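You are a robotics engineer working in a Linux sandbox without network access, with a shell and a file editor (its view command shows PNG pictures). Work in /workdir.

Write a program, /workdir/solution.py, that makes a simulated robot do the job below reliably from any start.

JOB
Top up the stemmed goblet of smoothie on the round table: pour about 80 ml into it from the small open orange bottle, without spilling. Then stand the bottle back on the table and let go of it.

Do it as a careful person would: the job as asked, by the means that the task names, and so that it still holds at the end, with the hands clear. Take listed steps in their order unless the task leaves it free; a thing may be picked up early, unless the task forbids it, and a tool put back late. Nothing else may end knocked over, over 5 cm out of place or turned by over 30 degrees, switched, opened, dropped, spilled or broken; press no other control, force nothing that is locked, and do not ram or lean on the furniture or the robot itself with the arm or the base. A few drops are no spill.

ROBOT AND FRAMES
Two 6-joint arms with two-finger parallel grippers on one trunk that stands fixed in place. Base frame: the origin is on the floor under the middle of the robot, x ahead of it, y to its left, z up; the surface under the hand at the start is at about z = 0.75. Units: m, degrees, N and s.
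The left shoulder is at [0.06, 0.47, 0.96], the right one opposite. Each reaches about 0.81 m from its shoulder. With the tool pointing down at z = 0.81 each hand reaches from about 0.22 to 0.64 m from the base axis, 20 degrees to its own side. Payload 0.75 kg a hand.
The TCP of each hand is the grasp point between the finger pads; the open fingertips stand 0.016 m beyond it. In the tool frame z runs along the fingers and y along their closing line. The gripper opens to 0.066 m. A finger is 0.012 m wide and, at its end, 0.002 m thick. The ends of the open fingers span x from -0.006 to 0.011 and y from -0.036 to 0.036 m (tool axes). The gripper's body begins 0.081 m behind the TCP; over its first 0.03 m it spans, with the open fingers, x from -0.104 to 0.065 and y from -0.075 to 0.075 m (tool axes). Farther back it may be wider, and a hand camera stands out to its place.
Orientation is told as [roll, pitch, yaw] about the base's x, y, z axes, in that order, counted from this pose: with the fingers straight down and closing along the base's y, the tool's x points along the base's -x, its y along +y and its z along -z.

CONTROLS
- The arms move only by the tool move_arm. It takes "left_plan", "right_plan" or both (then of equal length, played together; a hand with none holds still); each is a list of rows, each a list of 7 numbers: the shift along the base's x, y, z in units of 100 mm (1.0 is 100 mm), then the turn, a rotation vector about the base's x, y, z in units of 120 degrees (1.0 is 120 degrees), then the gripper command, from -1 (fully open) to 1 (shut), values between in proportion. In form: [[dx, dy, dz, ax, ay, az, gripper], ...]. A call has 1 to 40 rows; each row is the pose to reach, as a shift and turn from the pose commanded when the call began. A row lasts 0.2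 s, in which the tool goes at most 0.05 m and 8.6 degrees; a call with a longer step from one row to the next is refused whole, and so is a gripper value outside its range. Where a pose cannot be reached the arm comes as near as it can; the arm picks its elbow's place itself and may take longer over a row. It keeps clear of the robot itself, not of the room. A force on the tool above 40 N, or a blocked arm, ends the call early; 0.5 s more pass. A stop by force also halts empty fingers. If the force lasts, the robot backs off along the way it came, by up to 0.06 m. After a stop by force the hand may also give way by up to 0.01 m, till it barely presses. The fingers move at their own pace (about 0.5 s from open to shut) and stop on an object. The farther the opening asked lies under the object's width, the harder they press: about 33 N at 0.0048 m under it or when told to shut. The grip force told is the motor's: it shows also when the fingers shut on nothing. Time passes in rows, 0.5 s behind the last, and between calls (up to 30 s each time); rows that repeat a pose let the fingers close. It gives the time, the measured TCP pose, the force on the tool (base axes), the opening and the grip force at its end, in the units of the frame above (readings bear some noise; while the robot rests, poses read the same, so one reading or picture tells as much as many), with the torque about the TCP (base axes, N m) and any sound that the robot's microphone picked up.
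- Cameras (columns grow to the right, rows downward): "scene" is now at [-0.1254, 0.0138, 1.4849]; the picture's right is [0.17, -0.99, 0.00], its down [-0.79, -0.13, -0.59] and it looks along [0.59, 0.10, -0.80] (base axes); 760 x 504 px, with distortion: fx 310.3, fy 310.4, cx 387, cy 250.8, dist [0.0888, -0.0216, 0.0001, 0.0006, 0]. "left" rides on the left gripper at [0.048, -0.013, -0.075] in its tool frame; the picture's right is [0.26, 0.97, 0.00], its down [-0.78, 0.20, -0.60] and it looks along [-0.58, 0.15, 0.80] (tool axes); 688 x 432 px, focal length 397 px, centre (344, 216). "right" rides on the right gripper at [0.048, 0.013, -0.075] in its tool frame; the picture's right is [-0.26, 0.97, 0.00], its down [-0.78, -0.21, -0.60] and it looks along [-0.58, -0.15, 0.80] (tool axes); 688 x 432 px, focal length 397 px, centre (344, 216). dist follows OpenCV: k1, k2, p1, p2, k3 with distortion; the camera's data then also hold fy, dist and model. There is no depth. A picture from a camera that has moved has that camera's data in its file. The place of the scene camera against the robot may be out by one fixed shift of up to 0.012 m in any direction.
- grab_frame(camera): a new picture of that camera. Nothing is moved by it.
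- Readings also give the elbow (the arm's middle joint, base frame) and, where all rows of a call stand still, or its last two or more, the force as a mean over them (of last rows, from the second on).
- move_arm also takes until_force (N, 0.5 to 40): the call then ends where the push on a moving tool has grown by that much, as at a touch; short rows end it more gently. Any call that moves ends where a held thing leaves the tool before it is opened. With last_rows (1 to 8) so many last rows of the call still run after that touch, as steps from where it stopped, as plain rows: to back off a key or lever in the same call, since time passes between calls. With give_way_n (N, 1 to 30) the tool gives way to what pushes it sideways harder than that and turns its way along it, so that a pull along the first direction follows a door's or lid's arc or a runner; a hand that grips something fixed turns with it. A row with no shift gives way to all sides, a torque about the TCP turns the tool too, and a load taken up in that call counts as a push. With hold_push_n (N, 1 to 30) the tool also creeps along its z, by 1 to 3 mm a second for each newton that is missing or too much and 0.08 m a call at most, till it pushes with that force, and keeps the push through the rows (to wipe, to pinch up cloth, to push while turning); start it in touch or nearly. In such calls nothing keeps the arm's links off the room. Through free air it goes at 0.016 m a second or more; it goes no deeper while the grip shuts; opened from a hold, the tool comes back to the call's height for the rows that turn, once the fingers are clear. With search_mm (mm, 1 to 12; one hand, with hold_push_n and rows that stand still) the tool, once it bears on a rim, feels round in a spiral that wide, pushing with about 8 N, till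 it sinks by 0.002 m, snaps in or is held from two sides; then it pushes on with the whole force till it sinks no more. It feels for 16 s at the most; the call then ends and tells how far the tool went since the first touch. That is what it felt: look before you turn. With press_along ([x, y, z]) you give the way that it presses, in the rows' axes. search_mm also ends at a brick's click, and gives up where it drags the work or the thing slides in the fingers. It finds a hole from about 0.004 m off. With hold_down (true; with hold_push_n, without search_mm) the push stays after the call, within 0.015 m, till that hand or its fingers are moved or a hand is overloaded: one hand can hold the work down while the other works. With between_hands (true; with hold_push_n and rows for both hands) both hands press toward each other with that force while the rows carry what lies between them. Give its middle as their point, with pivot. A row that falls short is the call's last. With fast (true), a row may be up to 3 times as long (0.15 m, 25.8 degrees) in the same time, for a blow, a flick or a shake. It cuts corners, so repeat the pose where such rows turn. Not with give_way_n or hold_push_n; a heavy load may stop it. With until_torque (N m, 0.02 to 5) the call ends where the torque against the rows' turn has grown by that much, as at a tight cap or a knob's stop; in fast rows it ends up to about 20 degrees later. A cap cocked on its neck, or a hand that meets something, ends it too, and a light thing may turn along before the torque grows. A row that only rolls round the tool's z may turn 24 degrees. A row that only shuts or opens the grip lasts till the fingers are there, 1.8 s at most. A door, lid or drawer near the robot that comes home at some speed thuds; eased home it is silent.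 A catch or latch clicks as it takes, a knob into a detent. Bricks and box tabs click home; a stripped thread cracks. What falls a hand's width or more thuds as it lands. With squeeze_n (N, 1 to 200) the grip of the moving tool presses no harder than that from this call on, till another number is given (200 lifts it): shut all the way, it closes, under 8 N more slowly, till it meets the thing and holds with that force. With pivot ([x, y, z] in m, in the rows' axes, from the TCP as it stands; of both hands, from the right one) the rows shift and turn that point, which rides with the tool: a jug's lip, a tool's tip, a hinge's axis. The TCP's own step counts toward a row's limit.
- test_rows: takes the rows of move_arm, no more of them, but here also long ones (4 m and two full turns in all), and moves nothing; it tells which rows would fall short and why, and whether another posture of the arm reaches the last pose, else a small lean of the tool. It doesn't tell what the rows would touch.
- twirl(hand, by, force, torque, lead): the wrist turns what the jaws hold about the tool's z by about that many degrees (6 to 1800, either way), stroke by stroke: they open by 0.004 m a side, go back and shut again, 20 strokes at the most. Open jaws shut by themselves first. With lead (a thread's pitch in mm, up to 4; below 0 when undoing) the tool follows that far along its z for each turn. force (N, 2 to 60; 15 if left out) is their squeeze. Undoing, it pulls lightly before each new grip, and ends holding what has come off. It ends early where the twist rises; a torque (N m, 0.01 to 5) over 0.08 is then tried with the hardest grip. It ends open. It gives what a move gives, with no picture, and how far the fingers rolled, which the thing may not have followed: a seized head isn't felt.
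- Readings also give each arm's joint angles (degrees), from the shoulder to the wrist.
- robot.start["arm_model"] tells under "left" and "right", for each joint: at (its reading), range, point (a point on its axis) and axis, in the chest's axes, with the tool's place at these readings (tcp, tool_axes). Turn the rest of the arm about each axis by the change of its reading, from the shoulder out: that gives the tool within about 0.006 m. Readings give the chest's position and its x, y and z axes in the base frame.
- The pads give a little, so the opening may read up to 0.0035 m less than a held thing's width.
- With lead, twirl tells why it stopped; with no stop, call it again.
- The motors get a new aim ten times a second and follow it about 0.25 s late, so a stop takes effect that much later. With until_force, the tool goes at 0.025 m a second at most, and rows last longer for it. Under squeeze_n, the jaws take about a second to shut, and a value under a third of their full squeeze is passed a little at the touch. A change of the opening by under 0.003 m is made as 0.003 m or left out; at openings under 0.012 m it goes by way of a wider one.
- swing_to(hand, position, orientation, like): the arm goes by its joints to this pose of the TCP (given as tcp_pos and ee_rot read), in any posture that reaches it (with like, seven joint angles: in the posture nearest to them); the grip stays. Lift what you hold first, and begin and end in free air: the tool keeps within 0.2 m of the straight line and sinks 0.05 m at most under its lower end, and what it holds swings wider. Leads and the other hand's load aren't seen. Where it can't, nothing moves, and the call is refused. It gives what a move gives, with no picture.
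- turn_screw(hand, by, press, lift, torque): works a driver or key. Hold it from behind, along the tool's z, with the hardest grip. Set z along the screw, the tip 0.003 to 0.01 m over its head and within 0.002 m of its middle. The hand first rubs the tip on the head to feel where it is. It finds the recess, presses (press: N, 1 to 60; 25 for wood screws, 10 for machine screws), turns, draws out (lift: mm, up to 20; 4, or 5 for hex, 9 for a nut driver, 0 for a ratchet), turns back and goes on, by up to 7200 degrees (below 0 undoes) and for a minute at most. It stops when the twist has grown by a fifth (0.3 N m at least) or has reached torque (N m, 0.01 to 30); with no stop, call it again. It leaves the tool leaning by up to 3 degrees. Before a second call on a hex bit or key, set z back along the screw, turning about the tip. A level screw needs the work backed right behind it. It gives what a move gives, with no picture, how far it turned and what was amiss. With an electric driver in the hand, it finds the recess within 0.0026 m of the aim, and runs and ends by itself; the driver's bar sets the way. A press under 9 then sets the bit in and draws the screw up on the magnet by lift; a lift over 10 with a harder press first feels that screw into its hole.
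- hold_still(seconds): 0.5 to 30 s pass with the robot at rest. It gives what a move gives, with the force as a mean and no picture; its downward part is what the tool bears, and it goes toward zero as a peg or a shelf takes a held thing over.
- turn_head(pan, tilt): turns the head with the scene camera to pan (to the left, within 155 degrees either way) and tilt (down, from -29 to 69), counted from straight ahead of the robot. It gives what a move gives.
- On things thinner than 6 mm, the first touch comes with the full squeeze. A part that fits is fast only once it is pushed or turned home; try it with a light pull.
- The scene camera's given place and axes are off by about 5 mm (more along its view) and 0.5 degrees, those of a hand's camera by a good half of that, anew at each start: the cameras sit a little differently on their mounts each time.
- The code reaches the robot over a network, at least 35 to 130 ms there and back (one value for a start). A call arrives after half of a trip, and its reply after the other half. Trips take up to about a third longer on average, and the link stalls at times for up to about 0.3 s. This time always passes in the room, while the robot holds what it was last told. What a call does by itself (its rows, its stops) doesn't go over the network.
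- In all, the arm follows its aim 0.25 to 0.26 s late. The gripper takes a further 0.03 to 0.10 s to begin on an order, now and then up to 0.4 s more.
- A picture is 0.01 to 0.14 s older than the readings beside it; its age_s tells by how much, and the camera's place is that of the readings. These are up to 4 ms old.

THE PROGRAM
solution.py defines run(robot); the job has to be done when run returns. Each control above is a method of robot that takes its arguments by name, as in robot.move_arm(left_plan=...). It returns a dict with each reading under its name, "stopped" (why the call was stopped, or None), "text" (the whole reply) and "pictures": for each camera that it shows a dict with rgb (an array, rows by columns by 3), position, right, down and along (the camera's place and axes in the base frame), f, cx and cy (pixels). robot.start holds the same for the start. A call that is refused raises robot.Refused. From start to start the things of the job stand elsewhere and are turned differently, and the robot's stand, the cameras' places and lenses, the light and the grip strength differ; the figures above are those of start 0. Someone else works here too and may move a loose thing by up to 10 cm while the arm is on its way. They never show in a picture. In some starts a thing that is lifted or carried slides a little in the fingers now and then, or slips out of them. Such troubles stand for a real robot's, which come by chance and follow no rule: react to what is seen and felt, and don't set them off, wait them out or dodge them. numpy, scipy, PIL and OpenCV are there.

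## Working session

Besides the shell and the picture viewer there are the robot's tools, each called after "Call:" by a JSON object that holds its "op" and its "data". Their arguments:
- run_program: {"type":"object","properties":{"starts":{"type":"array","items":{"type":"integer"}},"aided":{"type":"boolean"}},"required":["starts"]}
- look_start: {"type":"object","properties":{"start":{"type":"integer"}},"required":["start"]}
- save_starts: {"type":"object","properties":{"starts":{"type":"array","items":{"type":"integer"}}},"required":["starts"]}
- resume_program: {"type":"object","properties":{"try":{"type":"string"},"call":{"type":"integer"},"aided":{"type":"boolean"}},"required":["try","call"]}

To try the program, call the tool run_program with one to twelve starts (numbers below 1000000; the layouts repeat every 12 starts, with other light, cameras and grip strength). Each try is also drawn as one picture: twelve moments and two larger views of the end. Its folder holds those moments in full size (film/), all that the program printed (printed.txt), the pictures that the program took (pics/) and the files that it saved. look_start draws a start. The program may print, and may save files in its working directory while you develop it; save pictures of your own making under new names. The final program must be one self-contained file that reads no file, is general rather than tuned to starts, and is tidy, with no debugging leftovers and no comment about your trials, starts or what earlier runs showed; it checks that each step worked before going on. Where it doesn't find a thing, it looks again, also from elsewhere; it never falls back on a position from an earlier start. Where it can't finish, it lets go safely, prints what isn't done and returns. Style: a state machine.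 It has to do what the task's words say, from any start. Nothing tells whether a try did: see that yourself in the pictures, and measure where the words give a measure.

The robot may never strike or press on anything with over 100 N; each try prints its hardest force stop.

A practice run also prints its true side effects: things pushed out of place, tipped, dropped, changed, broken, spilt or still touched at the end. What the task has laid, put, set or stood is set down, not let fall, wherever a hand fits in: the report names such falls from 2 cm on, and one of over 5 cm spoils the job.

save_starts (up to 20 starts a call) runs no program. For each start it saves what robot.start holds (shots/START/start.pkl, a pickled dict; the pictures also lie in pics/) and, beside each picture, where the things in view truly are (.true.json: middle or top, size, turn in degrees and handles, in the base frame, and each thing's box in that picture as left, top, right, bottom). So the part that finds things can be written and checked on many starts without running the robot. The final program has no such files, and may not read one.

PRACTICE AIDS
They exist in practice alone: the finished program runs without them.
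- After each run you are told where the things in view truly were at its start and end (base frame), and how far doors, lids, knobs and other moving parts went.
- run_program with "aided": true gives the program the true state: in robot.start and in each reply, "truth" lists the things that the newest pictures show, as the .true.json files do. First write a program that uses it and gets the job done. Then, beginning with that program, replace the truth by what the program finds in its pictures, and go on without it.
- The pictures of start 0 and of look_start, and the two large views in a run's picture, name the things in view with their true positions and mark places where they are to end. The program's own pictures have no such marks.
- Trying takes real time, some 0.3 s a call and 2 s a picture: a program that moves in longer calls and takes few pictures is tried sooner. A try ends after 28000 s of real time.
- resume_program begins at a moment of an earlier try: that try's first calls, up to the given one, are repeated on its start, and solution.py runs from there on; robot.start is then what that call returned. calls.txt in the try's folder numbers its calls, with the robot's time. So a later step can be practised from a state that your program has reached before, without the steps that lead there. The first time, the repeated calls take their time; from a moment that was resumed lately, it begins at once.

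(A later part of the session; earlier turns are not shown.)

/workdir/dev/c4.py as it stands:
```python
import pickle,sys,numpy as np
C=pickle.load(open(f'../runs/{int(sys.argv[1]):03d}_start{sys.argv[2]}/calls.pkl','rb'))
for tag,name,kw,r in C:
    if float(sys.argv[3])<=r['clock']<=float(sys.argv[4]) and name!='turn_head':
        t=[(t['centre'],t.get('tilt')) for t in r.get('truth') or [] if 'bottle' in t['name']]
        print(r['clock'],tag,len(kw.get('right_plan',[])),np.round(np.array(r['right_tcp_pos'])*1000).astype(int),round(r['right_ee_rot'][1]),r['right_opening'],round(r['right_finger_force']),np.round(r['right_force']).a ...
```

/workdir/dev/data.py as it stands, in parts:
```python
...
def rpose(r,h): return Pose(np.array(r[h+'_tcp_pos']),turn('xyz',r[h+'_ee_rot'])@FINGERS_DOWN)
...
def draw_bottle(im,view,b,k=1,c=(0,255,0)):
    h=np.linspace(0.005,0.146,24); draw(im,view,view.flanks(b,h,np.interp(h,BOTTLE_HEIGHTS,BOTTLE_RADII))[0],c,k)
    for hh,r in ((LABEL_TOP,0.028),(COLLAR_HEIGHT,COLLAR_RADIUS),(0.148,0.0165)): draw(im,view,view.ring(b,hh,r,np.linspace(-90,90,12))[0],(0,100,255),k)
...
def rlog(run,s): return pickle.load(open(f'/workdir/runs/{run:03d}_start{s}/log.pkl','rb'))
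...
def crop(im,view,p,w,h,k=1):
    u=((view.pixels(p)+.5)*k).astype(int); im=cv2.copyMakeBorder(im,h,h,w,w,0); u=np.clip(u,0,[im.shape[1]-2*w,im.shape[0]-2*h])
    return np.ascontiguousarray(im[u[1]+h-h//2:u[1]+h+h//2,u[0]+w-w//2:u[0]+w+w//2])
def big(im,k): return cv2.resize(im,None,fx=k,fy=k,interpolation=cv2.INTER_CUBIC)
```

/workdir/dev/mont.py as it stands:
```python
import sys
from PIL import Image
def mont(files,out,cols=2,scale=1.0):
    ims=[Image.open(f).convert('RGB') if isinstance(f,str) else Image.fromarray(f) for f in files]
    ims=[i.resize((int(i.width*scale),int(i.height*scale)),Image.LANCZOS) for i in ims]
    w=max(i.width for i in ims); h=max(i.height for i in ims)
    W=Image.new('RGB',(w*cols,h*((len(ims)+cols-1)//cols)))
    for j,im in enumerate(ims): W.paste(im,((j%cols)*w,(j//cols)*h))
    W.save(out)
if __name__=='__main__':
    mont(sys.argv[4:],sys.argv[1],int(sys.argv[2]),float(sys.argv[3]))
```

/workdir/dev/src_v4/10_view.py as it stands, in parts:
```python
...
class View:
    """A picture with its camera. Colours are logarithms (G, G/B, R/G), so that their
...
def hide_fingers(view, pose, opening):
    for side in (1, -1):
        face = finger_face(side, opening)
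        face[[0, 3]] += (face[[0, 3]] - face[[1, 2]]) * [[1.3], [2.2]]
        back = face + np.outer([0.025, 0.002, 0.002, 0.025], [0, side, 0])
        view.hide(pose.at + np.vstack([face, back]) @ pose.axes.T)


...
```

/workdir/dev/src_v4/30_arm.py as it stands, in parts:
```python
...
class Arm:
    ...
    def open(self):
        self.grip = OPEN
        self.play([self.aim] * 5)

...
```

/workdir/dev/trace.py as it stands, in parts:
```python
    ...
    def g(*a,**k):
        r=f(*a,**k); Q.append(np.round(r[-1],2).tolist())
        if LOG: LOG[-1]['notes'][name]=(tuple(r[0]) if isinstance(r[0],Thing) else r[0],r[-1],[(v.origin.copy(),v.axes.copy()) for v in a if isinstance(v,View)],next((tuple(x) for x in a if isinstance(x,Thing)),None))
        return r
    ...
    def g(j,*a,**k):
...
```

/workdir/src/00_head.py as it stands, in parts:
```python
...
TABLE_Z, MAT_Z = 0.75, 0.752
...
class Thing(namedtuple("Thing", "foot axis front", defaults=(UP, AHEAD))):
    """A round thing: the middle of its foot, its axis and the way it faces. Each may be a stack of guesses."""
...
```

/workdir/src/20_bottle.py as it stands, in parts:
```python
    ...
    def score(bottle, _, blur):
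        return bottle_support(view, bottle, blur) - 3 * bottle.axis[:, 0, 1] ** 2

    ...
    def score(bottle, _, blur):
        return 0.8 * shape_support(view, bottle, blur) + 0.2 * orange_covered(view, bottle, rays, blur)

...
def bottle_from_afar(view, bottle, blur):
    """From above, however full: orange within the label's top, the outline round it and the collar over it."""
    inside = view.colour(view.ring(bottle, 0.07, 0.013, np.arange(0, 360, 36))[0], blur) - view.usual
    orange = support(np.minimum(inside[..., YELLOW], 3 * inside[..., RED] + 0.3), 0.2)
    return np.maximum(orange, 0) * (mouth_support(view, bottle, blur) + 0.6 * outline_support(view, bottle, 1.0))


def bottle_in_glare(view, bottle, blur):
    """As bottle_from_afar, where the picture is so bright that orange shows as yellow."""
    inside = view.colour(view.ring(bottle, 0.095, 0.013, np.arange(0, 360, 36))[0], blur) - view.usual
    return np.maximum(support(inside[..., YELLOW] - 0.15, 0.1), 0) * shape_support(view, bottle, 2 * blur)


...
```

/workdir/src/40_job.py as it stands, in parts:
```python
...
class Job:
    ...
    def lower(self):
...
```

View /tmp/a.png

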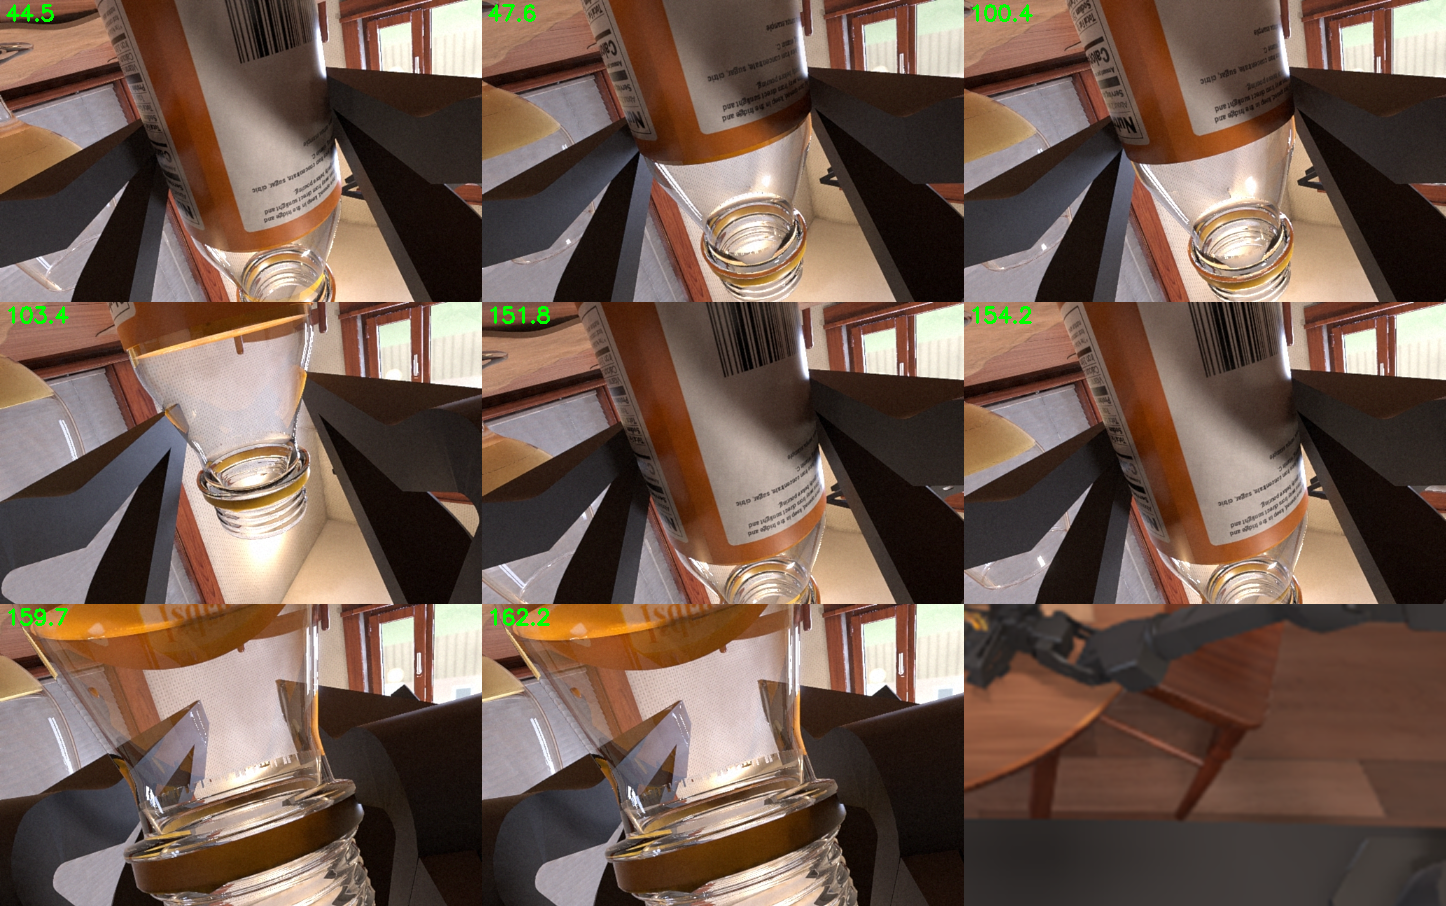

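```bash
cd /workdir/dev && python3 - <<'P'
from data import *
ims=[]
for n in ('01','03','05'):
    f=cv2.imread(glob.glob(f'../runs/035_start45/film/{n}*')[0]); print(f.shape); h,w=f.shape[:2]
    ims.append(cv2.resize(f[int(.42*h):int(.7*h),int(.48*w):int(.72*w)],(600,470),interpolation=cv2.INTER_CUBIC))
cv2.imwrite('/tmp/a.png',np.hstack(ims))
P
head -60 ../runs/035_start44/trace.txt | cut -c1-150; python3 c4.py 35 44 28 60; cat h4.py; cat crush.py depth2.py
```

```text
(400, 640, 3)
(400, 640, 3)
(400, 640, 3)
== prepare 0.0
== survey 10.2
 q [] [209. 135. 750.] [579.  32. 752.] [266. 273. 750.]
== reach 11.7
 q [0.48, 0.43, 0.39, 0.49] 76.16448051262256 (0.018, 0.045)
== grasp 22.8
 stand [208.1 143.3 803.9] [-2.3  1. ] tool [ 12.1  -4.6 106.6] [0.49] 
 stand [208.2 143.4 803.6] [-2.1  1.1] tool [ 12.5  -0.9 108.4] [0.5] 
== lift 45.4
== recover 47.6
== let_go 48.8
== back_off 50.8
== withdraw 56.8
== survey 64.7
 q [] [208. 138. 750.] [579.  32. 752.] [266. 275. 750.]
== reach 65.9
 q [0.37, 0.39, 0.37, 0.4] 76.31907464068064 (0.018, 0.045)
== grasp 76.6
 stand [207.5 149.6 804. ] [-1.1 -0.6] tool [  8.1  -1.3 104.5] [0.39] 
== lift 92.8
== recover 95.1
== let_go 96.3
== back_off 98.3
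== withdraw 103.0
== survey 111.0
 q [] [209. 140. 750.] [579.  32. 752.] [266. 275. 750.]
== reach 112.1
 q [0.37, 0.37, 0.39, 0.41] 76.27358005268277 (0.018, 0.045)
== grasp 122.9
 stand [209.1 150.8 803.7] [-1.2 -0.3] tool [ 13.3  -1.6 104.2] [0.41] 
== lift 142.8
== lower 144.3
 held [71.4  0.3 38. ] [  0.2 -28.6] [] 0.0262 
== set_down 146.2
== let_go 155.8
== back_off 157.7
== withdraw 162.7
== survey 170.8
 q [] [265. 145. 750.] [579.  32. 752.] [267. 273. 750.]
== reach 172.0
 q [0.49, 0.43, 0.39, 0.5] 101.56505117707799 (0.04, 0.06)
== grasp 183.2
 stand [259.8 154.2 803.5] [-2.2 -0.1] tool [-18.4   1.6  60.7] [0.49] 
 stand [260.6 154.4 803.1] [-2.2 -0.1] tool [-13.7  -2.6  62.9] [0.51] 
 stand [260.8 155.5 806.4] [-2.  -0.3] tool [-9.3 -0.  27.2] [0.46] 
 stand [263.1 152.2 805.6] [-2.6  0.6] tool [ 1.5 -1.5 -3.1] [0.37] 
 stand [261.8 154.8 808.3] [-2.3 -1. ] tool [-1.7 -0.2 -1.6] [0.3] 
== lift 203.7
 held [-1.7 -0.2 -1.6] [  0.1 -14.1] [0.31] 0.0446 
== lift 206.1
 held [-1.7 -0.2 -1.6] [  0.1 -14.1] [0.31] 0.0446 
== lift 208.9
 held [-1.7 -0.2 -1.6] [  0.1 -14.1] [0.31] 0.0446 
== lift 211.6
 held [-2.4  0.7 -1.5] [  2.  -15.6] [0.31] 0.0446 
 held [-9.6 -0.5  1.7] [  0.8 -21.2] [0.29] 0.0446 
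== carry 217.8
 held [-5.3 -0.7  0.1] [  2.3 -16.6] [0.31] 0.0446 
== watch 225.8
 q [0.51, 0.52, 0.4] 88.9
29.8 grasp 5 [186  64 867] -57 0.0659 0 [ -3 -15   4]  
30.9 grasp 2 [184  66 873] -57 0.0659 0 [ 1  0 -9]  
32.2 grasp 2 [181  64 871] -57 0.0659 0 [ 1 14 -8]  
34.4 grasp 2 [184  63 873] -57 0.0659 0 [ 4 15 -9]  
37.0 grasp 5 [195 103 876] -58 0.0659 0 [ -5 -16   3]  
38.0 grasp 2 [197 105 878] -59 0.0659 0 [ -3 -14   3]  
39.2 grasp 2 [198 107 884] -60 0.0659 0 [-1 -3 -9]  
40.9 grasp 5 [206 147 879] -60 0.0659 0 [ -6 -18   4]  
41.9 grasp 2 [204 148 880] -59 0.0659 0 [-3 -3 -9]  
43.0 grasp 2 [206 148 882] -59 0.0659 0 [ 1  4 -7]  
45.4 grasp 7 [207 148 884] -59 0.0267 33 [-1  2 -1]  crack
47.6 lift 4 [207 150 913] -60 0.0 25 [-1 -2  1] stopped in row 4 (right hand): the held thing left 
48.8 recover 0 [207 150 913] -60 0.0 26 [ 0 -3  0]  
50.8 let_go 5 [207 150 912] -60 0.0659 0 [ 1  3 -1]  
52.5 back_off 5 [199 111 927] -61 0.0659 0 [ 5 18 -5]  
53.7 back_off 3 [196 108 912] -60 0.0659 0 [2 5 5]  
55.4 back_off 5 [184  67 908] -57 0.0659 0 [ 5 16 -7]  
56.8 back_off 4 [178  37 903] -57 0.0659 0 [ 2 16 -5]  
58.9 withdraw 7 [ 178   38 1079] -86 0.0659 0 [ 1 -2 -9]  
import re,glob,sys,numpy as np
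for f in sorted(sum((glob.glob(f'../runs/{int(r):03d}_start*/trace.txt') for r in sys.argv[1:]),[])):
    o=[]; last=None; st=''
    for l in open(f):
        if l.startswith('=='): st=l.split()[1][:3]
        m=re.match(r' held \[(.*?)\] \[(.*?)\] \[(.*?)\] ([\d.]+)',l)
        if m and m[3]:
            p=np.array(m[1].split(),float); a=np.array(m[2].split(),float); op=float(m[4])*1000
            if last is None or np.any(p!=last[0]) or abs(op-last[1])>.7: o.append('%s x%.0f z%.0f a%.0f o%.1f'%(st,p[0],p[2],a[1],op)); last=(p,op)
    print(f.split('/')[2].replace('_start','/'),' | '.join(o))
def _lift(j):
    R=j.right; home=R.pose
    for n in (12,16,20,24,28,31,200):
        R.play([R.aim]*4,squeeze_n=n); j.robot.tag=f'sq{n} lift'
        R.settle(home.shifted(0.03*UP),within=0.01); j.robot.tag=f'sq{n} lean'
        R.nudge(Pose(home.at+0.03*UP,turn_by(4*toward(j.heading))@home.axes))
        take_picture(j.robot,'scene'); T=j.robot.truth['smoothie bottle']
        print(n,'opening',R.opening,j.robot.last['right_finger_force'],T['centre'],T['tilt'],R.pose.at*1000)
        stalls=0
        while stalls<4:
            j.robot.tag=f'sq{n} stall{stalls}'
            b=R.pose.at[2]; R.play([R.aim.shifted(-0.005*UP)]*1)
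            stalls+= R.pose.at[2]<home.at[2]+0.008 and b-R.pose.at[2]<0.002
        print('   F',j.robot.last['right_force'],j.robot.last['right_ft_torque'])
        R.play([R.aim.shifted(0.018*UP)])
    return State.END
Job.lift=_lift
def _sg(a,grip,rows=8):
    a.grip=grip; a.play([a.aim]*rows,squeeze_n=12)
Arm.set_grip=_sg
# ---- development only: how well each depth holds
def _lift(j):
    R=j.right; R.open(); j.see_standing(); T=lambda:np.array(j.robot.truth['smoothie bottle']['centre'])
    for d in (-0.003,0.003,-0.008,0.007)*3:
        for _ in range(2):
            R.settle(stance_at(j.standing,j.heading,(d,0.058,14)),within=.002,tries=2); j.standing=track_bottle(R.look(),j.standing,.01,3.,.05)[0]
        a=j.standing.seen_from(R.pose).point(.058)
        R.shut(200); p=R.pose; aim=R.aim; t=T(); o=R.opening
        R.settle(p.shifted(.022*UP),within=.01); sl=(R.pose.at-p.at)-(T()-t)
        print('z%.0f o%.0f slid %.0f'%(a[2]*1000,o*1000,sl[2]*1000),end=' | ')
        R.settle(p.shifted(sl[2]*UP),within=.004,tries=2)
        R.open()
    return State.END
Job.lift=_lift; Job.report=lambda j:None
```

View /tmp/a.png

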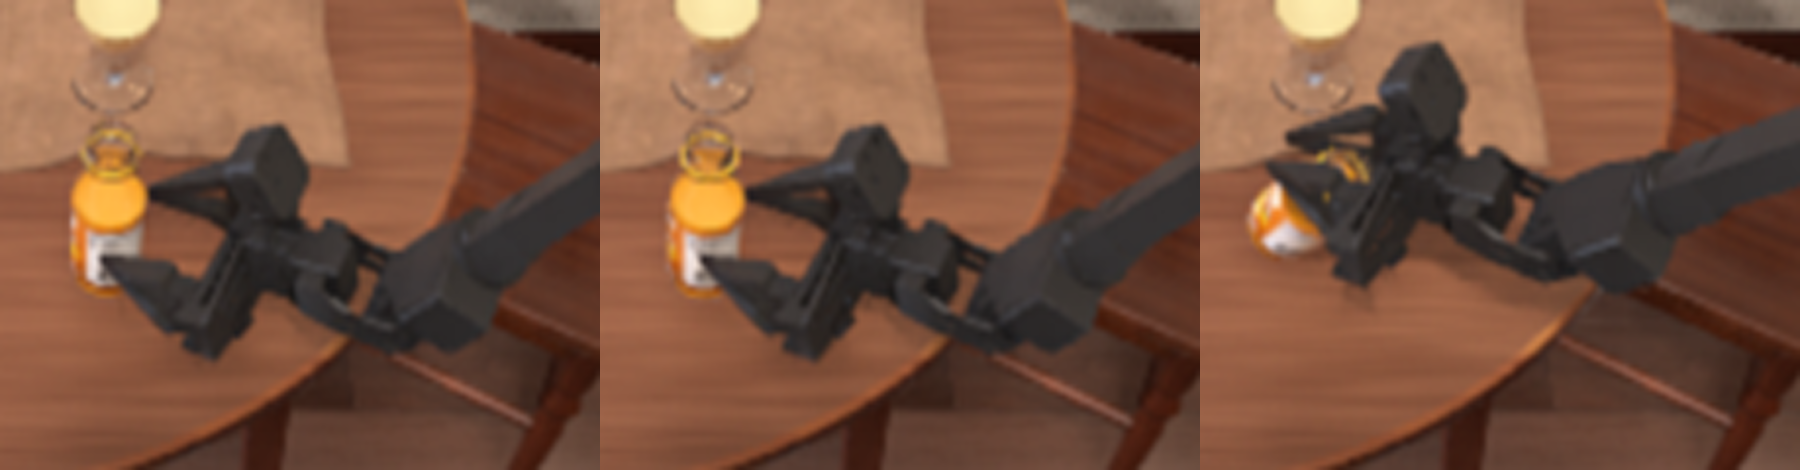

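```bash
cd /workdir/dev && cat > h6.py <<'P'
import re,glob,sys,pickle,numpy as np
for f in sorted(sum((glob.glob(f'../runs/{int(r):03d}_start*/trace.txt') for r in sys.argv[1:]),[]),key=lambda f:(int(f.split('start')[1].split('/')[0]),f)):
    o=[]; last=None; st=''; g=None
    C=pickle.load(open(f.replace('trace.txt','calls.pkl'),'rb')); F=np.median([r['right_finger_force'] for t,n,k,r in C if t=='lift'] or [0])
    for l in open(f):
        if l.startswith('=='):
            if l.split()[1]=='lift' and st=='gr' and g is not None and g[2]<30: o.append('\n      G z%.0f:'%g[2] if o else 'G z%.0f:'%g[2]); last=(g,None)
            st=l.split()[1][:2] if l.split()[1]!='line_up' else 'lu'
        m=re.search(r'tool \[(.*?)\]',l)
        if m: g=np.array(m[1].split(),float)
        m=re.match(r' held \[(.*?)\] \[(.*?)\] \[(.*?)\] ([\d.]+)',l)
        if m and m[3] and last is not None:
            p=np.array(m[1].split(),float); a=np.array(m[2].split(),float); op=float(m[4])*1000
            if last[1] is None: o.append('o%.1f'%op); last=(last[0],op)
            if abs(p[0]-last[0][0])>4 or abs(op-last[1])>1.5: o.append('%s%+.0f(z%.0f,o%.0f)'%(st,p[0]-last[0][0],p[2]+p[0]*np.radians(a[1]),op)); last=(p,op)
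    print(f.split('/')[2].replace('_start','/'),'F%.0f'%F,' '.join(o))
P
python3 h6.py 24 25 29 30 31 33 34 35
```

```text
031/3 F23 G z2: o50.8 li+26(z5,o51) 
      G z5: o52.0 li+28(z6,o52) se+0(z6,o33)
033/3 F22 G z3: o50.8 br-4(z1,o50)
034/3 F22 G z-1: o50.0 li+15(z3,o50) li+6(z3,o50) ca+0(z1,o48) lu+4(z-3,o48) lu+5(z-7,o48) ca-7(z0,o48) lu-6(z6,o48) lo-11(z12,o44) lo+30(z3,o44) 
      G z3: o50.8 li+22(z5,o51) li+24(z5,o40) 
      G z0: o50.4 po+0(z-2,o49) br-5(z-3,o49) lo+6(z-6,o48)
024/8 F30 G z0: o45.8 se+9(z-6,o45)
033/8 F20 G z2: o50.2 br-8(z-0,o49)
034/8 F30 G z2: o46.3 lo-3(z3,o44) lo+10(z-6,o44)
030/10 F0 
031/10 F31 G z4: o49.0
033/10 F21 G z-0: o49.8 lu+10(z-2,o49) br+7(z-2,o49)
034/10 F29 G z2: o48.4 ca+4(z-0,o48) br-7(z0,o48) lo+5(z1,o48)
024/12 F24 G z-2: o49.6 ca+3(z-7,o48) lu+4(z-9,o48) se+7(z-15,o47)
031/12 F24 G z4: o51.2 ca+15(z1,o51) lu+5(z1,o51) se+5(z-1,o51)
033/12 F24 G z2: o50.9 lu+5(z2,o51) br-4(z3,o51)
034/12 F24 G z2: o50.9 lu+10(z-0,o51) lo+4(z-3,o49)
024/13 F30 G z-3: o46.8
024/14 F22 G z-1: o49.7 br-6(z1,o50) se+6(z-1,o50)
030/14 F0 
024/15 F21 G z-2: o49.3 lu+9(z-11,o48) br-7(z-8,o48) se+5(z-9,o48)
031/15 F20 G z3: o50.5 ca+6(z-0,o50) se+17(z-2,o50)
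024/16 F26 G z-1: o48.9 br-6(z-0,o49) se+5(z-1,o49)
024/17 F27 G z-2: o49.0 br-4(z1,o49)
024/18 F33 G z-2: o48.8 br-6(z1,o48) se+6(z-1,o48)
024/19 F29 G z-2: o49.0
024/20 F32 G z-2: o45.0
034/20 F31 G z-0: o45.6
024/21 F23 G z-1: o50.8 se+6(z-4,o49)
024/22 F27 G z-2: o48.6 se+5(z-6,o48)
029/24 F33 G z-1: o48.8 ca+6(z-6,o47) se+5(z-11,o46)
031/24 F32 G z6: o50.3 se+8(z4,o50)
029/25 F31 G z-1: o44.2 li+30(z-2,o44) ca-4(z-1,o44) 
      G z2: o45.5 se+12(z-4,o44)
031/25 F29 G z6: o48.8 ca+0(z8,o20)
033/25 F21 G z1: o53.2 li+28(z-1,o53) li+0(z-1,o50) 
      G z0: o50.3 br-2(z-5,o48)
034/25 F29 G z4: o48.5 br+7(z1,o46)
029/26 F31 G z1: o48.0 ca+10(z0,o48) br-10(z3,o48) se+20(z-1,o48)
033/26 F19 G z1: o49.5 li+5(z-2,o50) ca+10(z-1,o50) lu+4(z-3,o50) lu+4(z-2,o50) po-6(z1,o50) po-4(z2,o50) br-5(z5,o50)
034/26 F31 G z4: o49.9 lo+1(z2,o48)
029/27 F29 G z-2: o47.5 br-6(z-0,o47) se+6(z-1,o47)
029/28 F33 G z-4: o48.7 ca+11(z-9,o47) br-6(z-8,o47) se+7(z-9,o47)
031/28 F33 G z5: o50.5 se+12(z3,o50)
029/29 F33 G z-2: o47.3 br-5(z0,o47)
029/30 F21 G z-8: o47.6
029/31 F31 G z-1: o48.1 lu+4(z-4,o48) br-8(z1,o48) se+4(z-0,o48)
029/32 F28 G z-2: o47.7 ca-3(z-2,o45) lu+6(z-7,o45) lu+2(z-13,o44)
031/32 F25 G z6: o49.5 ca+1(z0,o46) se+4(z-5,o45)
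033/32 F21 G z1: o51.1 li+4(z2,o51) li+8(z-0,o51) ca+10(z-7,o49) br+6(z-11,o48)
034/32 F32 G z-2: o44.8 ca-4(z1,o44) lu+7(z-5,o44)
029/33 F32 G z2: o47.3 lu+7(z-4,o47) br-13(z5,o47)
029/34 F31 G z-0: o47.2 ca+10(z-5,o46) po+6(z-3,o46)
033/34 F21 G z-1: o49.9 li-6(z3,o50) ca+8(z-4,o50) po-8(z-3,o50)
029/35 F27 G z-3: o49.4
035/36 F32 G z1: o49.0
035/37 F23 G z-1: o49.8 ca+1(z-4,o48) lu+5(z-8,o48) br-4(z-7,o48) lo+4(z-8,o48)
035/38 F26 G z2: o50.5 br-6(z5,o50)
035/39 F23 G z2: o49.4 br-5(z3,o49) lo+6(z2,o49)
035/40 F33 G z2: o50.3 br-6(z4,o50) lo+6(z2,o50)
035/41 F30 G z4: o50.2
035/42 F32 G z0: o48.7 lu+10(z-2,o48) br-6(z-1,o48) lo+10(z0,o48)
035/43 F26 G z-0: o49.8 br-6(z1,o50) lo+6(z-1,o50)
035/44 F32 G z-2: o44.6 li-8(z5,o45) ca+4(z2,o45) lu+5(z-4,o44) po+4(z-7,o44) lo+7(z-15,o42)
035/45 F22 G z4: o51.2 li+27(z5,o51) 
      G z1: o51.2 li+27(z6,o51) li+18(z6,o43) 
      G z1: o50.9 li+77(z3,o27)
035/46 F31 G z3: o48.6
035/47 F27 G z1: o48.4 li+4(z0,o48) po+4(z-3,o48) br-5(z-1,o47)
```

```bash
cd /workdir/dev && python3 - <<'P'
import glob,pickle,numpy as np
for d in sorted(glob.glob('../runs/0*_start*')):
    try: C=pickle.load(open(d+'/calls.pkl','rb'))
    except Exception: continue
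    for i,(tag,name,kw,r) in enumerate(C):
        if r.get('heard'): print(d.split('/')[-1],r['clock'],tag,r['heard'],kw.get('squeeze_n'),C[i-1][3]['right_opening'],r['right_opening'],r['right_finger_force'],r['right_force'])
P
grep -l crush ../runs/*/solution.py; grep -l "sq{n}" ../runs/*/solution.py; python3 c4.py 31 3 36 125 | grep -v "grasp [2-6]\|withdraw\|reach\|back_off"; python3 c4.py 31 25 36 50
```

```text
024_start20 48.3 set_down crack None 0.027 0.027 32.9 [1.2, 2.8, 5.5]
031_start25 42.4 recover crack None 0.0215 0.0205 33.2 [0.9, 0.4, -12.5]
031_start25 108.0 bring_back thud None 0.02 0.0 22.8 [0.1, 1.0, 2.1]
032_start25 68.0 grasp crack 200 0.0658 0.043 32.4 [-4.0, -9.7, 5.8]
035_start44 45.4 grasp crack 30.0 0.0659 0.0267 33.3 [-1.4, 1.8, -1.1]
../runs/025_start20/solution.py
../runs/025_start6/solution.py
../runs/025_start8/solution.py
../runs/025_start9/solution.py
36.9 grasp 7 [343 -70 812] -75 0.0512 22 [-3 -5  5] ([0.35, -0.074, 0.824], 0)  
40.0 lift 4 [343 -69 840] -75 0.0508 22 [  6   6 -13] ([0.349, -0.073, 0.825], 2)  
43.7 carry 10 [ 346  -65 1041] -85 0.0496 20 [  2   0 -16] ([0.349, -0.068, 1.024], 14)  
48.3 carry 20 [ 622 -196 1054] -86 0.0496 21 [-16  -9  -3] ([0.624, -0.2, 1.039], 15)  
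51.1 carry 11 [ 713 -296 1053] -86 0.0496 21 [-21  -5  -3] ([0.715, -0.3, 1.039], 15)  
52.8 recover 1 [ 714 -296 1054] -86 0.0496 20 [-18  -3  -2] ([0.715, -0.301, 1.039], 15)  
53.6 bring_back 1 [ 714 -296 1054] -86 0.0496 20 [-15  -3  -1] ([0.715, -0.301, 1.039], 15)  
60.1 bring_back 20 [ 460  -98 1043] -85 0.0496 20 [12 12 -5] ([0.461, -0.102, 1.024], 12)  
62.9 bring_back 11 [ 350  -69 1051] -85 0.0496 20 [10 12 -7] ([0.352, -0.073, 1.031], 12)  
65.5 set_down 10 [337 -67 891] -70 0.0496 20 [-9 -8  5] ([0.34, -0.078, 0.873], 5)  
68.0 set_down 3 [344 -62 878] -71 0.0496 20 [-8 -8  6] ([0.347, -0.072, 0.859], 3)  
69.0 set_down 2 [342 -63 873] -71 0.0496 20 [3 3 6] ([0.346, -0.073, 0.855], 3)  
69.8 set_down 1 [342 -64 868] -71 0.0496 20 [3 2 5] ([0.346, -0.074, 0.849], 3)  
70.5 set_down 1 [341 -64 862] -71 0.0496 20 [2 0 6] ([0.345, -0.074, 0.844], 3)  
71.3 set_down 1 [340 -64 856] -71 0.0496 20 [ 0 -1  6] ([0.344, -0.075, 0.838], 3)  
72.1 set_down 1 [340 -65 851] -71 0.0496 20 [-1 -2  6] ([0.343, -0.075, 0.833], 3)  
72.9 set_down 1 [339 -66 845] -71 0.0496 20 [-3 -4  7] ([0.343, -0.076, 0.827], 3)  
73.7 set_down 1 [339 -66 843] -71 0.0496 19 [-3 -6 10] ([0.343, -0.076, 0.825], 3)  
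74.5 set_down 1 [339 -65 843] -72 0.0496 20 [-7 -9 12] ([0.343, -0.075, 0.825], 3)  
75.3 let_go 1 [339 -64 843] -72 0.0496 20 [-2 -4  0] ([0.343, -0.075, 0.825], 3)  
77.1 let_go 5 [339 -65 842] -72 0.0656 0 [-2 -2  1] ([0.342, -0.078, 0.824], 0)  
113.9 grasp 7 [333 -74 814] -76 0.0516 22 [-5 -6  7] ([0.34, -0.077, 0.824], 0)  
116.6 lift 4 [334 -73 842] -76 0.052 24 [  8   8 -12] ([0.341, -0.075, 0.825], 3)  
119.5 set_down 3 [326 -74 886] -71 0.0328 23 [ 9  7 -6] ([0.333, -0.075, 0.824], 1)  
121.6 set_down 3 [328 -69 885] -74 0.0328 24 [-9 -7 17] ([0.334, -0.072, 0.825], 3)  
122.8 set_down 3 [331 -70 885] -74 0.0332 23 [-10  -8  27] ([0.336, -0.073, 0.825], 4)  
124.0 set_down 3 [332 -70 884] -74 0.0332 23 [-11  -9  34] ([0.336, -0.073, 0.825], 4)  
125.0 set_down 1 [332 -70 883] -74 0.0328 23 [-2 -1  1] ([0.336, -0.074, 0.825], 3) stopped in row 1 (right hand): the force on the to 
37.1 lift 4 [335  45 822] -71 0.0488 29 [  6   8 -15] ([0.344, 0.04, 0.848], 0)  
40.4 carry 10 [337  50 942] -78 0.0215 33 [0 2 0] ([0.342, 0.035, 0.872], 22) stopped in row 6 (right hand): the held thing left 
42.4 recover 7 [ 340   53 1047] -86 0.0205 33 [  1   0 -12] ([0.347, 0.036, 0.972], 21)  crack
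43.2 carry 1 [ 340   54 1048] -86 0.0203 33 [  1   2 -11] ([0.347, 0.036, 0.973], 21)  
47.9 carry 20 [ 640 -161 1076] -88 0.0203 33 [-16  -8   1] ([0.639, -0.182, 1.0], 24)  
```

```bash
cd /workdir/dev && grep -h opening ../runs/025_start{20,6,9}/printed.txt | cut -c1-60; python3 c4.py 33 25 33 60 | grep -v "grasp [2-6]\|withdraw\|reach\|back_off";  python3 c4.py 33 8 33 70 | grep -v "grasp [2-6]\|withdraw\|reach\|back_off"; python3 c4.py 29 25 30 50 | grep -v "grasp [2-6]\|withdraw\|reach\|back_off"; cat ../runs/032_start*/printed.txt ../runs/030_start*/printed.txt | cut -c1-900; python3 - <<'P'
import pickle
for d in ('033_start25','035_start44','035_start45'):
    C=pickle.load(open(f'../runs/{d}/calls.pkl','rb'))
    r=next(r for t,n,k,r in C if 'squeeze_n' in k); print(d,[l for l in r['text'].split('\n') if 'squeez' in l.lower() or 'grip' in l.lower()], [k for k in r if not k.startswith(('left','right','chest'))])
P
```

```text
12 opening 0.0307 9.9 [0.207, 0.139, 0.854] 2 [203.6 148.3 9
16 opening 0.0301 14.9 [0.205, 0.143, 0.858] 5 [202.3 148.8 
20 opening 0.0298 18.1 [0.206, 0.148, 0.858] 10 [202.8 149.5
24 opening 0.0295 18.2 [0.206, 0.153, 0.858] 18 [203.2 148.2
28 opening 0.0291 25.4 [0.208, 0.153, 0.861] 20 [204.5 148. 
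31 opening 0.0279 29.2 [0.207, 0.156, 0.862] 22 [202.7 148.9
200 opening 0.0276 27.7 [0.21, 0.157, 0.862] 24 [203.6 148.9
12 opening 0.0507 9.7 [0.382, 0.0, 0.852] 4 [379.8   6.3 832
16 opening 0.0499 13.8 [0.381, 0.003, 0.859] 3 [379.7   9.9 
20 opening 0.0491 18.0 [0.381, 0.0, 0.858] 4 [379.6   7.8 83
24 opening 0.0489 17.2 [0.38, -0.001, 0.859] 4 [379.    7.1 
28 opening 0.0478 23.9 [0.381, -0.001, 0.86] 4 [380.7   9.1 
31 opening 0.0473 31.1 [0.38, 0.0, 0.86] 5 [379.6   8.9 835.
200 opening 0.0473 31.5 [0.379, -0.001, 0.86] 5 [379.3   7.3
12 opening 0.0522 9.1 [0.409, -0.029, 0.85] 4 [428.9 -47.8 8
12 opening 0.0522 9.9 [0.408, -0.03, 0.854] 4 [428.2 -48.  8
16 opening 0.0492 14.0 [0.408, -0.034, 0.871] 2 [430.6 -49.2
20 opening 0.0484 18.4 [0.406, -0.033, 0.868] 4 [427.2 -48.7
24 opening 0.0484 18.6 [0.406, -0.031, 0.872] 4 [428.5 -46.8
28 opening 0.0478 24.4 [0.407, -0.034, 0.869] 5 [428.3 -49.3
31 opening 0.0474 31.8 [0.408, -0.032, 0.874] 4 [429.6 -48.3
12 opening 0.0502 9.2 [0.406, -0.032, 0.854] 4 [428.  -49.2 
12 opening 0.0522 9.7 [0.408, -0.032, 0.853] 3 [427.1 -52.  
16 opening 0.0516 14.2 [0.409, -0.033, 0.857] 3 [429.6 -52. 
20 opening 0.0488 17.9 [0.406, -0.035, 0.864] 4 [427.4 -52. 
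24 opening 0.0486 18.0 [0.405, -0.037, 0.861] 3 [426.7 -52.1
28 opening 0.0476 24.5 [0.406, -0.038, 0.867] 3 [430.2 -51.5
31 opening 0.0472 31.2 [0.406, -0.037, 0.867] 4 [429.  -50.8
200 opening 0.047 31.0 [0.405, -0.038, 0.868] 4 [427.8 -50.9
35.6 grasp 7 [336  47 797] -71 0.051 21 [-2 -7  7] ([0.344, 0.04, 0.824], 0)  
37.9 lift 4 [336  49 827] -72 0.0532 0 [  6   9 -12] ([0.343, 0.04, 0.826], 11)  
40.5 lift 4 [336  49 850] -71 0.05 20 [  6  10 -14] ([0.341, 0.039, 0.849], 11)  
43.0 lift 4 [336  50 878] -71 0.05 20 [  6  11 -14] ([0.341, 0.041, 0.878], 11)  
45.3 lift 4 [336  49 903] -71 0.05 21 [  4   4 -13] ([0.34, 0.041, 0.903], 11)  
47.7 lift 4 [337  51 931] -71 0.05 20 [  0   0 -13] ([0.34, 0.042, 0.93], 11)  
51.9 lower 5 [342  49 878] -58 0.049 24 [ -7 -11   2] ([0.338, 0.039, 0.876], 3)  
54.1 lower 3 [344  52 856] -56 0.049 24 [ -7 -11   4] ([0.34, 0.043, 0.853], 4)  
55.1 set_down 2 [344  53 851] -56 0.049 24 [-4 -9  4] ([0.341, 0.043, 0.849], 4)  
55.9 set_down 1 [344  53 845] -56 0.049 25 [-4 -8  5] ([0.341, 0.043, 0.843], 4)  
56.8 set_down 1 [344  53 842] -56 0.049 24 [-3 -7  5] ([0.341, 0.043, 0.84], 4)  
57.6 set_down 1 [343  53 836] -56 0.049 25 [-3 -6  5] ([0.341, 0.043, 0.834], 4)  
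58.4 set_down 1 [343  53 832] -56 0.049 24 [-3 -6  4] ([0.342, 0.043, 0.83], 4)  
59.2 set_down 1 [343  53 827] -56 0.049 25 [ -5 -11   6] ([0.342, 0.043, 0.825], 4)  
60.0 set_down 1 [344  54 827] -57 0.049 24 [ -6 -10   9] ([0.342, 0.044, 0.825], 4)  
35.3 grasp 7 [207 147 881] -59 0.0296 22 [ -5 -12   4] ([0.215, 0.136, 0.825], 2)  
36.7 lift 4 [207 148 906] -59 0.0309 0 [-3  1 -5] ([0.216, 0.137, 0.825], 2)  
37.8 lower 5 [209 151 909] -59 0.0 1 [ 2  8 -4] ([0.215, 0.136, 0.824], 0) stopped in row 2 (right hand): the held thing left 
38.5 let_go 1 [210 150 908] -59 0.0 1 [ 2 10 -6] ([0.215, 0.136, 0.824], 0)  
40.5 let_go 5 [210 149 908] -59 0.066 0 [ 2  8 -6] ([0.215, 0.136, 0.824], 0)  
33.8 grasp 7 [336  50 798] -71 0.0473 29 [-2 -5  4]  
36.5 lift 4 [336  51 826] -71 0.0442 31 [  4   6 -10]  
40.0 carry 10 [ 341   57 1033] -84 0.0442 31 [  2   1 -12]  
44.6 carry 20 [ 641 -162 1055] -86 0.0442 31 [-15  -9  -1]  
47.2 carry 10 [ 713 -276 1055] -86 0.0442 31 [-18  -6  -3]  
49.0 recover 1 [ 713 -276 1055] -86 0.0442 32 [-16  -4  -1]  
49.8 bring_back 1 [ 713 -276 1055] -86 0.0442 32 [-15  -4  -1]  
z-3 o46 slid -0 | z2 o48 slid 2 | !! grasp move_arm None [('heard', 'crack')]
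z-9 o43 slid -0 | z8 o47 slid -0 | z-1 o44 slid -0 | z4 o47 slid 0 | z-7 o44 slid -0 | z8 o47 slid 0 | z-4 o44 slid 0 | z4 o47 slid -1 | z-7 o44 slid -1 | z6 o47 slid -0 | z-4 o49 slid -0 | z3 o52 slid -1 | z-8 o48 slid 1 | z8 o52 slid 0 | z-3 o50 slid -0 | z3 o51 slid -1 | z-8 o48 slid -0 | z7 o52 slid 0 | z-4 o50 slid -0 | z2 o51 slid -0 | z-8 o48 slid -0 | z7 o52 slid -1 | -13.7 > -10.8 o45.1 f32 m0 | -8.9 > -7.5 o45.4 f33 m0 | -5.9 > -4.0 o45.9 f32 m1 | -2.9 > -0.4 o46.5 f33 m0 | -0.3 > 3.5 o47.3 f32 m-1 | 3.3 > 4.9 o47.9 f32 m1 | 7.5 > 11.3 o49.6 f33 m-0 | 9.4 > 13.9 o49.8 f32 m-1 | 11.6 > 15.5 o50.1 f32 m1 | 16.4 > 21.2 o50.1 f33 m-0 | -13.9 > -13.4 o46.8 f22 m0 | -10.1 > -9.6 o47.9 f22 m-0 | -4.8 > -3.4 o48.2 f22 m-1 | -2.8 > -2.3 o50.0 f22 m0 | 0.8 > 3.4 o51.1 f21 m-0 | 2.6 > 4.0 o51.1 f21 m1 | 6.6 > 9.2 o51.1 f22 m-1 | 8.8 > 10.7 o51.5 f21 m1 | 12.0 > 12.8 o51.5 f22 m0 | 14.7 > 
033_start25 [] ['stopped', 'text', 'clock', 'head pan, tilt', 'truth']
035_start44 [] ['stopped', 'text', 'clock', 'head pan, tilt', 'heard']
035_start45 [] ['stopped', 'text', 'clock', 'head pan, tilt']
```

```bash
cd /workdir/dev && cat > v20.py <<'P'
from data import *
def best(score):
    height=TABLE_Z
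    def best_of(xs, ys, blur):
        feet = np.array([[x, y, height] for x in xs for y in ys])
        scores = score(Thing(feet[:, None]), blur)
        return [(feet[i], scores[i]) for i in np.argsort(-scores)[:8]]
    near = np.arange(-0.008, 0.0081, 0.001)
    rough = best_of(np.arange(0.17, 0.85, 0.006), np.arange(-0.35, 0.42, 0.006), 1.0)
    return max((best_of(x + near, y + near, 0.5)[0] for (x, y, _), _ in rough), key=lambda found: found[1])
if __name__=='__main__':
  for run,ss in ((35,range(36,48)),(31,(25,))):
    for s in ss:
        L=rlog(run,s); E=[e for e in L if e['cam']=='scene' and e['tag']=='survey']; o=[]
        for e in (E[0],E[-1]):
            v=View(e['pic'])
            for f in (bottle_from_afar,bottle_in_glare):
                p,q=best(lambda t,b:f(v,t,b)); o.append('%s %.2f'%((p[:2]*1000).astype(int),q))
        print(s,*o,sep=' | ')
        if s==45:
            im=big(np.array(e['pic']['rgb']),4); draw_bottle(im,v,Thing(np.array([.239,-.035,.75])),4); cv2.imwrite('/tmp/a.png',crop(im,v,np.array([.3,-.035,.8]),700,500,4)[...,::-1])
P
python3 v20.py
```

```text
36 | [277  69] 0.75 | [275  68] 0.37 | [277  70] 0.83 | [287  72] 0.32
37 | [339  32] 0.68 | [352  33] 0.35 | [341  36] 0.82 | [344  37] 0.34
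38 | [307 -72] 0.74 | [324 -75] 0.39 | [313 -68] 0.67 | [314 -69] 0.33
39 | [344 -74] 0.69 | [354 -76] 0.36 | [346 -66] 0.74 | [350 -67] 0.34
40 | [346  32] 0.70 | [356  33] 0.34 | [348  38] 0.64 | [318  28] 0.23
41 | [259 -64] 0.79 | [257 -64] 0.35 | [259 -60] 0.68 | [238 -57] 0.28
42 | [381   2] 0.75 | [395   1] 0.36 | [385   7] 0.71 | [400   7] 0.29
43 | [330 -53] 0.73 | [344 -56] 0.40 | [333 -47] 0.80 | [336 -48] 0.36
44 | [209 135] 0.69 | [218 139] 0.37 | [261 145] 0.79 | [269 148] 0.33
45 | [411 -27] 0.72 | [409 -26] 0.38 | [255 -30] 0.30 | [239 -34] 0.24
46 | [401  -4] 0.70 | [410  -5] 0.37 | [398   1] 0.75 | [403   1] 0.33
47 | [327 -42] 0.66 | [340 -44] 0.41 | [330 -38] 0.66 | [332 -39] 0.33
25 | [341  35] 0.72 | [354  36] 0.37 | [447 -24] 0.65 | [442 -22] 0.32
```

View /tmp/a.png

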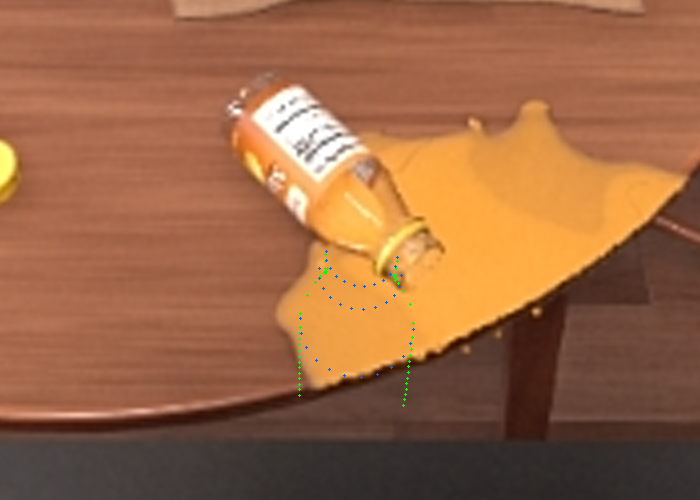

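```bash
cd /workdir/dev && cat v12.py | head -40; ls ../shots | tr '\n' ' '
```

```text
from mouthdata import *
ims=[]
for run,s,i in eval(sys.argv[1]):
    c=cases(run,s)[i]; b=c['old']
    for v,p,k in zip(views(c),c['pics'],(1.6,5)):
        im=big(p['rgb'],k); draw(im,v,v.ring(b,.1322,.018,np.arange(0,360,15))[0],(255,0,255),k)
        if c['true']: draw(im,v,v.ring(c['true'],.1322,.018,np.arange(0,360,30))[0],(0,255,0),k)
        im=crop(im,v,(c['true'] or b).point(.115),280,280,k); cv2.putText(im,f'{s}/{i}',(3,15),0,.5,(255,255,255)); ims.append(im)
for run,s in eval(sys.argv[2]):
    L=rlog(run,s); e=[e for e in L if e['cam']=='scene'][-1]; v=View(e['pic']); ims.append(crop(big(e['pic']['rgb'],5),v,np.array(e['truth'][0]['centre']) if 0 else next(np.array(t['centre']) for t in e['truth'] if 'bottle' in t['name']),280,280,5))
mont(ims,'/tmp/a.png',6,1)
0 1 10 11 12 13 14 15 16 17 18 19 2 3 4 5 6 7 8 9 
```

```bash
cd /workdir/dev && cat > v21.py <<'P'
from v20 import *
seen=set()
for d in sorted(glob.glob('../runs/0*_start*'),reverse=True):
    s=int(d.split('start')[1]); run=int(d.split('/')[-1][:3])
    if s in seen or s>=36: continue
    try: L=rlog(run,s)
    except Exception: continue
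    E=[e for e in L if e['cam']=='scene' and e['tag']=='survey']
    if len(E)<2: continue
    seen.add(s); o=[]
    for e in (E[0],E[-1]):
        v=View(e['pic']); p,q=best(lambda t,b:bottle_from_afar(v,t,b)); o.append('%.2f'%q)
        if q<.5: p,q=best(lambda t,b:bottle_in_glare(v,t,b)); o.append('glare %s %.2f'%((p[:2]*1000).astype(int),q))
    print(s,*o,end=' || ')
P
python3 v21.py; cat lookout.py; cat ../runs/028_start*/printed.txt | cut -c1-200
```

```text
8 0.64 0.70 || 32 0.71 0.80 || 3 0.66 0.76 || 26 0.73 0.77 || 25 0.71 0.77 || 20 0.64 0.62 || 12 0.76 0.85 || 10 0.70 0.63 || 34 0.72 0.57 || 28 0.65 0.74 || 24 0.67 0.83 || 15 0.65 0.69 || 35 0.65 0.68 || 33 0.72 0.74 || 31 0.79 0.81 || 30 0.75 0.67 || 29 0.76 0.64 || 27 0.75 0.76 || 22 0.71 0.74 || 21 0.74 0.75 || 19 0.78 0.63 || 18 0.65 0.69 || 17 0.76 0.67 || 16 0.75 0.71 || 14 0.79 0.59 || 13 0.69 0.76 || 9 0.75 0.58 || 5 0.72 0.74 || 7 0.75 0.65 || 6 0.76 0.64 || 4 0.72 0.75 || 2 0.83 0.82 || 11 0.76 0.80 || 1 0.78 0.86 || 0 0.68 0.82 || # ---- development only: try the left hand's overview
def _survey(j):
    vs=list(j.overviews())
    for v in vs:
        g,b=find_goblet(v,.09),find_bottle(v); print(g and g.foot*1000,b and b.foot*1000)
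    return State.END
Job.survey=_survey; HEAD_POSES=[]; Job.report=lambda j:None
[ 514. -142.  752.] None
[ 516. -145.  752.] [312. -60. 750.]
[501. -57. 752.] None
None [263. -35. 750.]
[556.  52. 752.] None
None [311. -37. 750.]
[579.  43. 752.] None
None [213. 141. 750.]
```

```bash
cd /workdir/dev && python3 - <<'P'
from v20 import *
for s in (2,5,7,8):
    for e in rlog(28,s):
        if e['cam']=='left':
            v=View(e['pic']); hide_fingers(v,rpose(e['r'],'left'),.066)
            print(s,*['%s %.2f'%((p[:2]*1000).astype(int),q) for p,q in (best(lambda t,b:f(v,t,b)) for f in (bottle_from_afar,bottle_in_glare))])
for s in (36,39,42,45):
    e=[e for e in rlog(35,s) if e['cam']=='scene'][0]
    for g in (1.3,1.6):
        v=View(dict(e['pic'],rgb=np.clip(e['pic']['rgb']*g,0,255)))
        print(s,g,*['%s %.2f'%((p[:2]*1000).astype(int),q) for p,q in (best(lambda t,b:f(v,t,b)) for f in (bottle_from_afar,bottle_in_glare))])
P
python3 - <<'P'
import re
for s in range(36,48):
    L=[l for l in open(f'/workdir/runs/035_start{s}/trace.txt') if l.startswith(' lip')]
    print(s,' '.join('%s:%s'%(l.split()[4],l.split()[7]) for l in L if float(l.split()[7])>1.5), [l.strip() for l in open(f'/workdir/runs/035_start{s}/printed.txt') if 'Poured' in l])
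P
```

```text
2 [ 592 -314] 0.17 [271 199] 0.07
2 [312 -59] 0.75 [315 -65] 0.35
5 [ 590 -302] 0.18 [270 213] 0.09
5 [263 -34] 0.83 [266 -39] 0.38
7 [ 613 -296] 0.18 [320 -24] 0.12
7 [311 -36] 0.63 [315 -48] 0.30
8 [211 149] 0.24 [210 131] 0.17
8 [213 141] 0.42 [215 136] 0.23
36 1.3 [277  69] 0.60 [275  68] 0.37
36 1.6 [277  69] 0.42 [274  69] 0.37
39 1.3 [344 -74] 0.67 [354 -76] 0.37
39 1.6 [343 -74] 0.47 [354 -77] 0.37
42 1.3 [381   2] 0.60 [395   1] 0.37
42 1.6 [381   2] 0.44 [395   1] 0.38
45 1.3 [447 -29] 0.33 [409 -26] 0.39
45 1.6 [470 -30] 0.32 [408 -25] 0.37
36 75.0:1.7 77.0:13.1 79.0:29.5 80.8:43.8 82.1:58.6 82.9:67.4 83.3:72.7 83.7:74.2 84.1:82.0 ['Poured about 86 ml.']
37 71.0:7.4 73.0:23.0 75.0:37.8 76.5:53.7 77.4:63.9 78.0:72.7 78.4:76.7 78.8:78.2 ['Poured about 81 ml.']
38 45.0:1.7 49.0:1.7 77.0:8.2 79.0:19.7 81.0:36.3 82.6:53.5 83.5:66.6 84.0:73.0 84.4:77.9 ['Poured about 78 ml.']
39 69.0:3.8 71.0:3.4 73.0:3.4 75.0:3.0 77.0:2.1 79.0:12.5 81.0:23.7 83.0:37.5 84.5:54.2 85.4:64.4 86.0:71.2 86.4:75.6 86.8:76.1 87.2:79.1 ['Poured about 80 ml.']
40 77.0:6.9 79.0:22.0 81.0:39.2 82.5:57.0 83.3:69.2 83.7:76.1 84.1:75.1 84.5:76.6 84.9:81.0 ['Poured about 86 ml.']
41 69.0:3.4 71.0:3.0 73.0:2.6 75.0:2.1 79.0:5.6 81.0:12.6 83.0:30.3 84.8:43.9 86.1:57.9 86.9:69.2 87.3:71.6 87.7:77.5 ['Poured about 74 ml.']
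42 79.0:4.7 81.0:17.5 83.0:35.3 84.6:53.9 85.5:64.6 86.1:72.4 86.5:73.4 86.9:77.3 ['Poured about 79 ml.']
43 73.0:3.8 75.0:14.6 77.0:29.4 78.8:45.7 80.0:60.2 80.7:70.9 81.1:73.3 81.5:78.2 ['Poured about 81 ml.']
44 75.0:9.4 77.0:12.4 79.0:26.7 80.9:42.4 82.2:55.3 83.1:66.5 83.6:72.3 84.0:73.8 84.4:76.3 84.8:81.2 ['Poured about 80 ml.']
45  ['Poured about 0 ml.']
46 79.0:11.7 81.0:32.4 82.7:41.4 84.1:54.3 85.0:64.0 85.6:73.3 86.0:77.8 ['Poured about 76 ml.']
47 79.0:3.9 81.0:16.2 83.0:28.4 84.8:48.7 86.0:63.3 86.6:69.2 87.0:79.0 ['Poured about 79 ml.']
```

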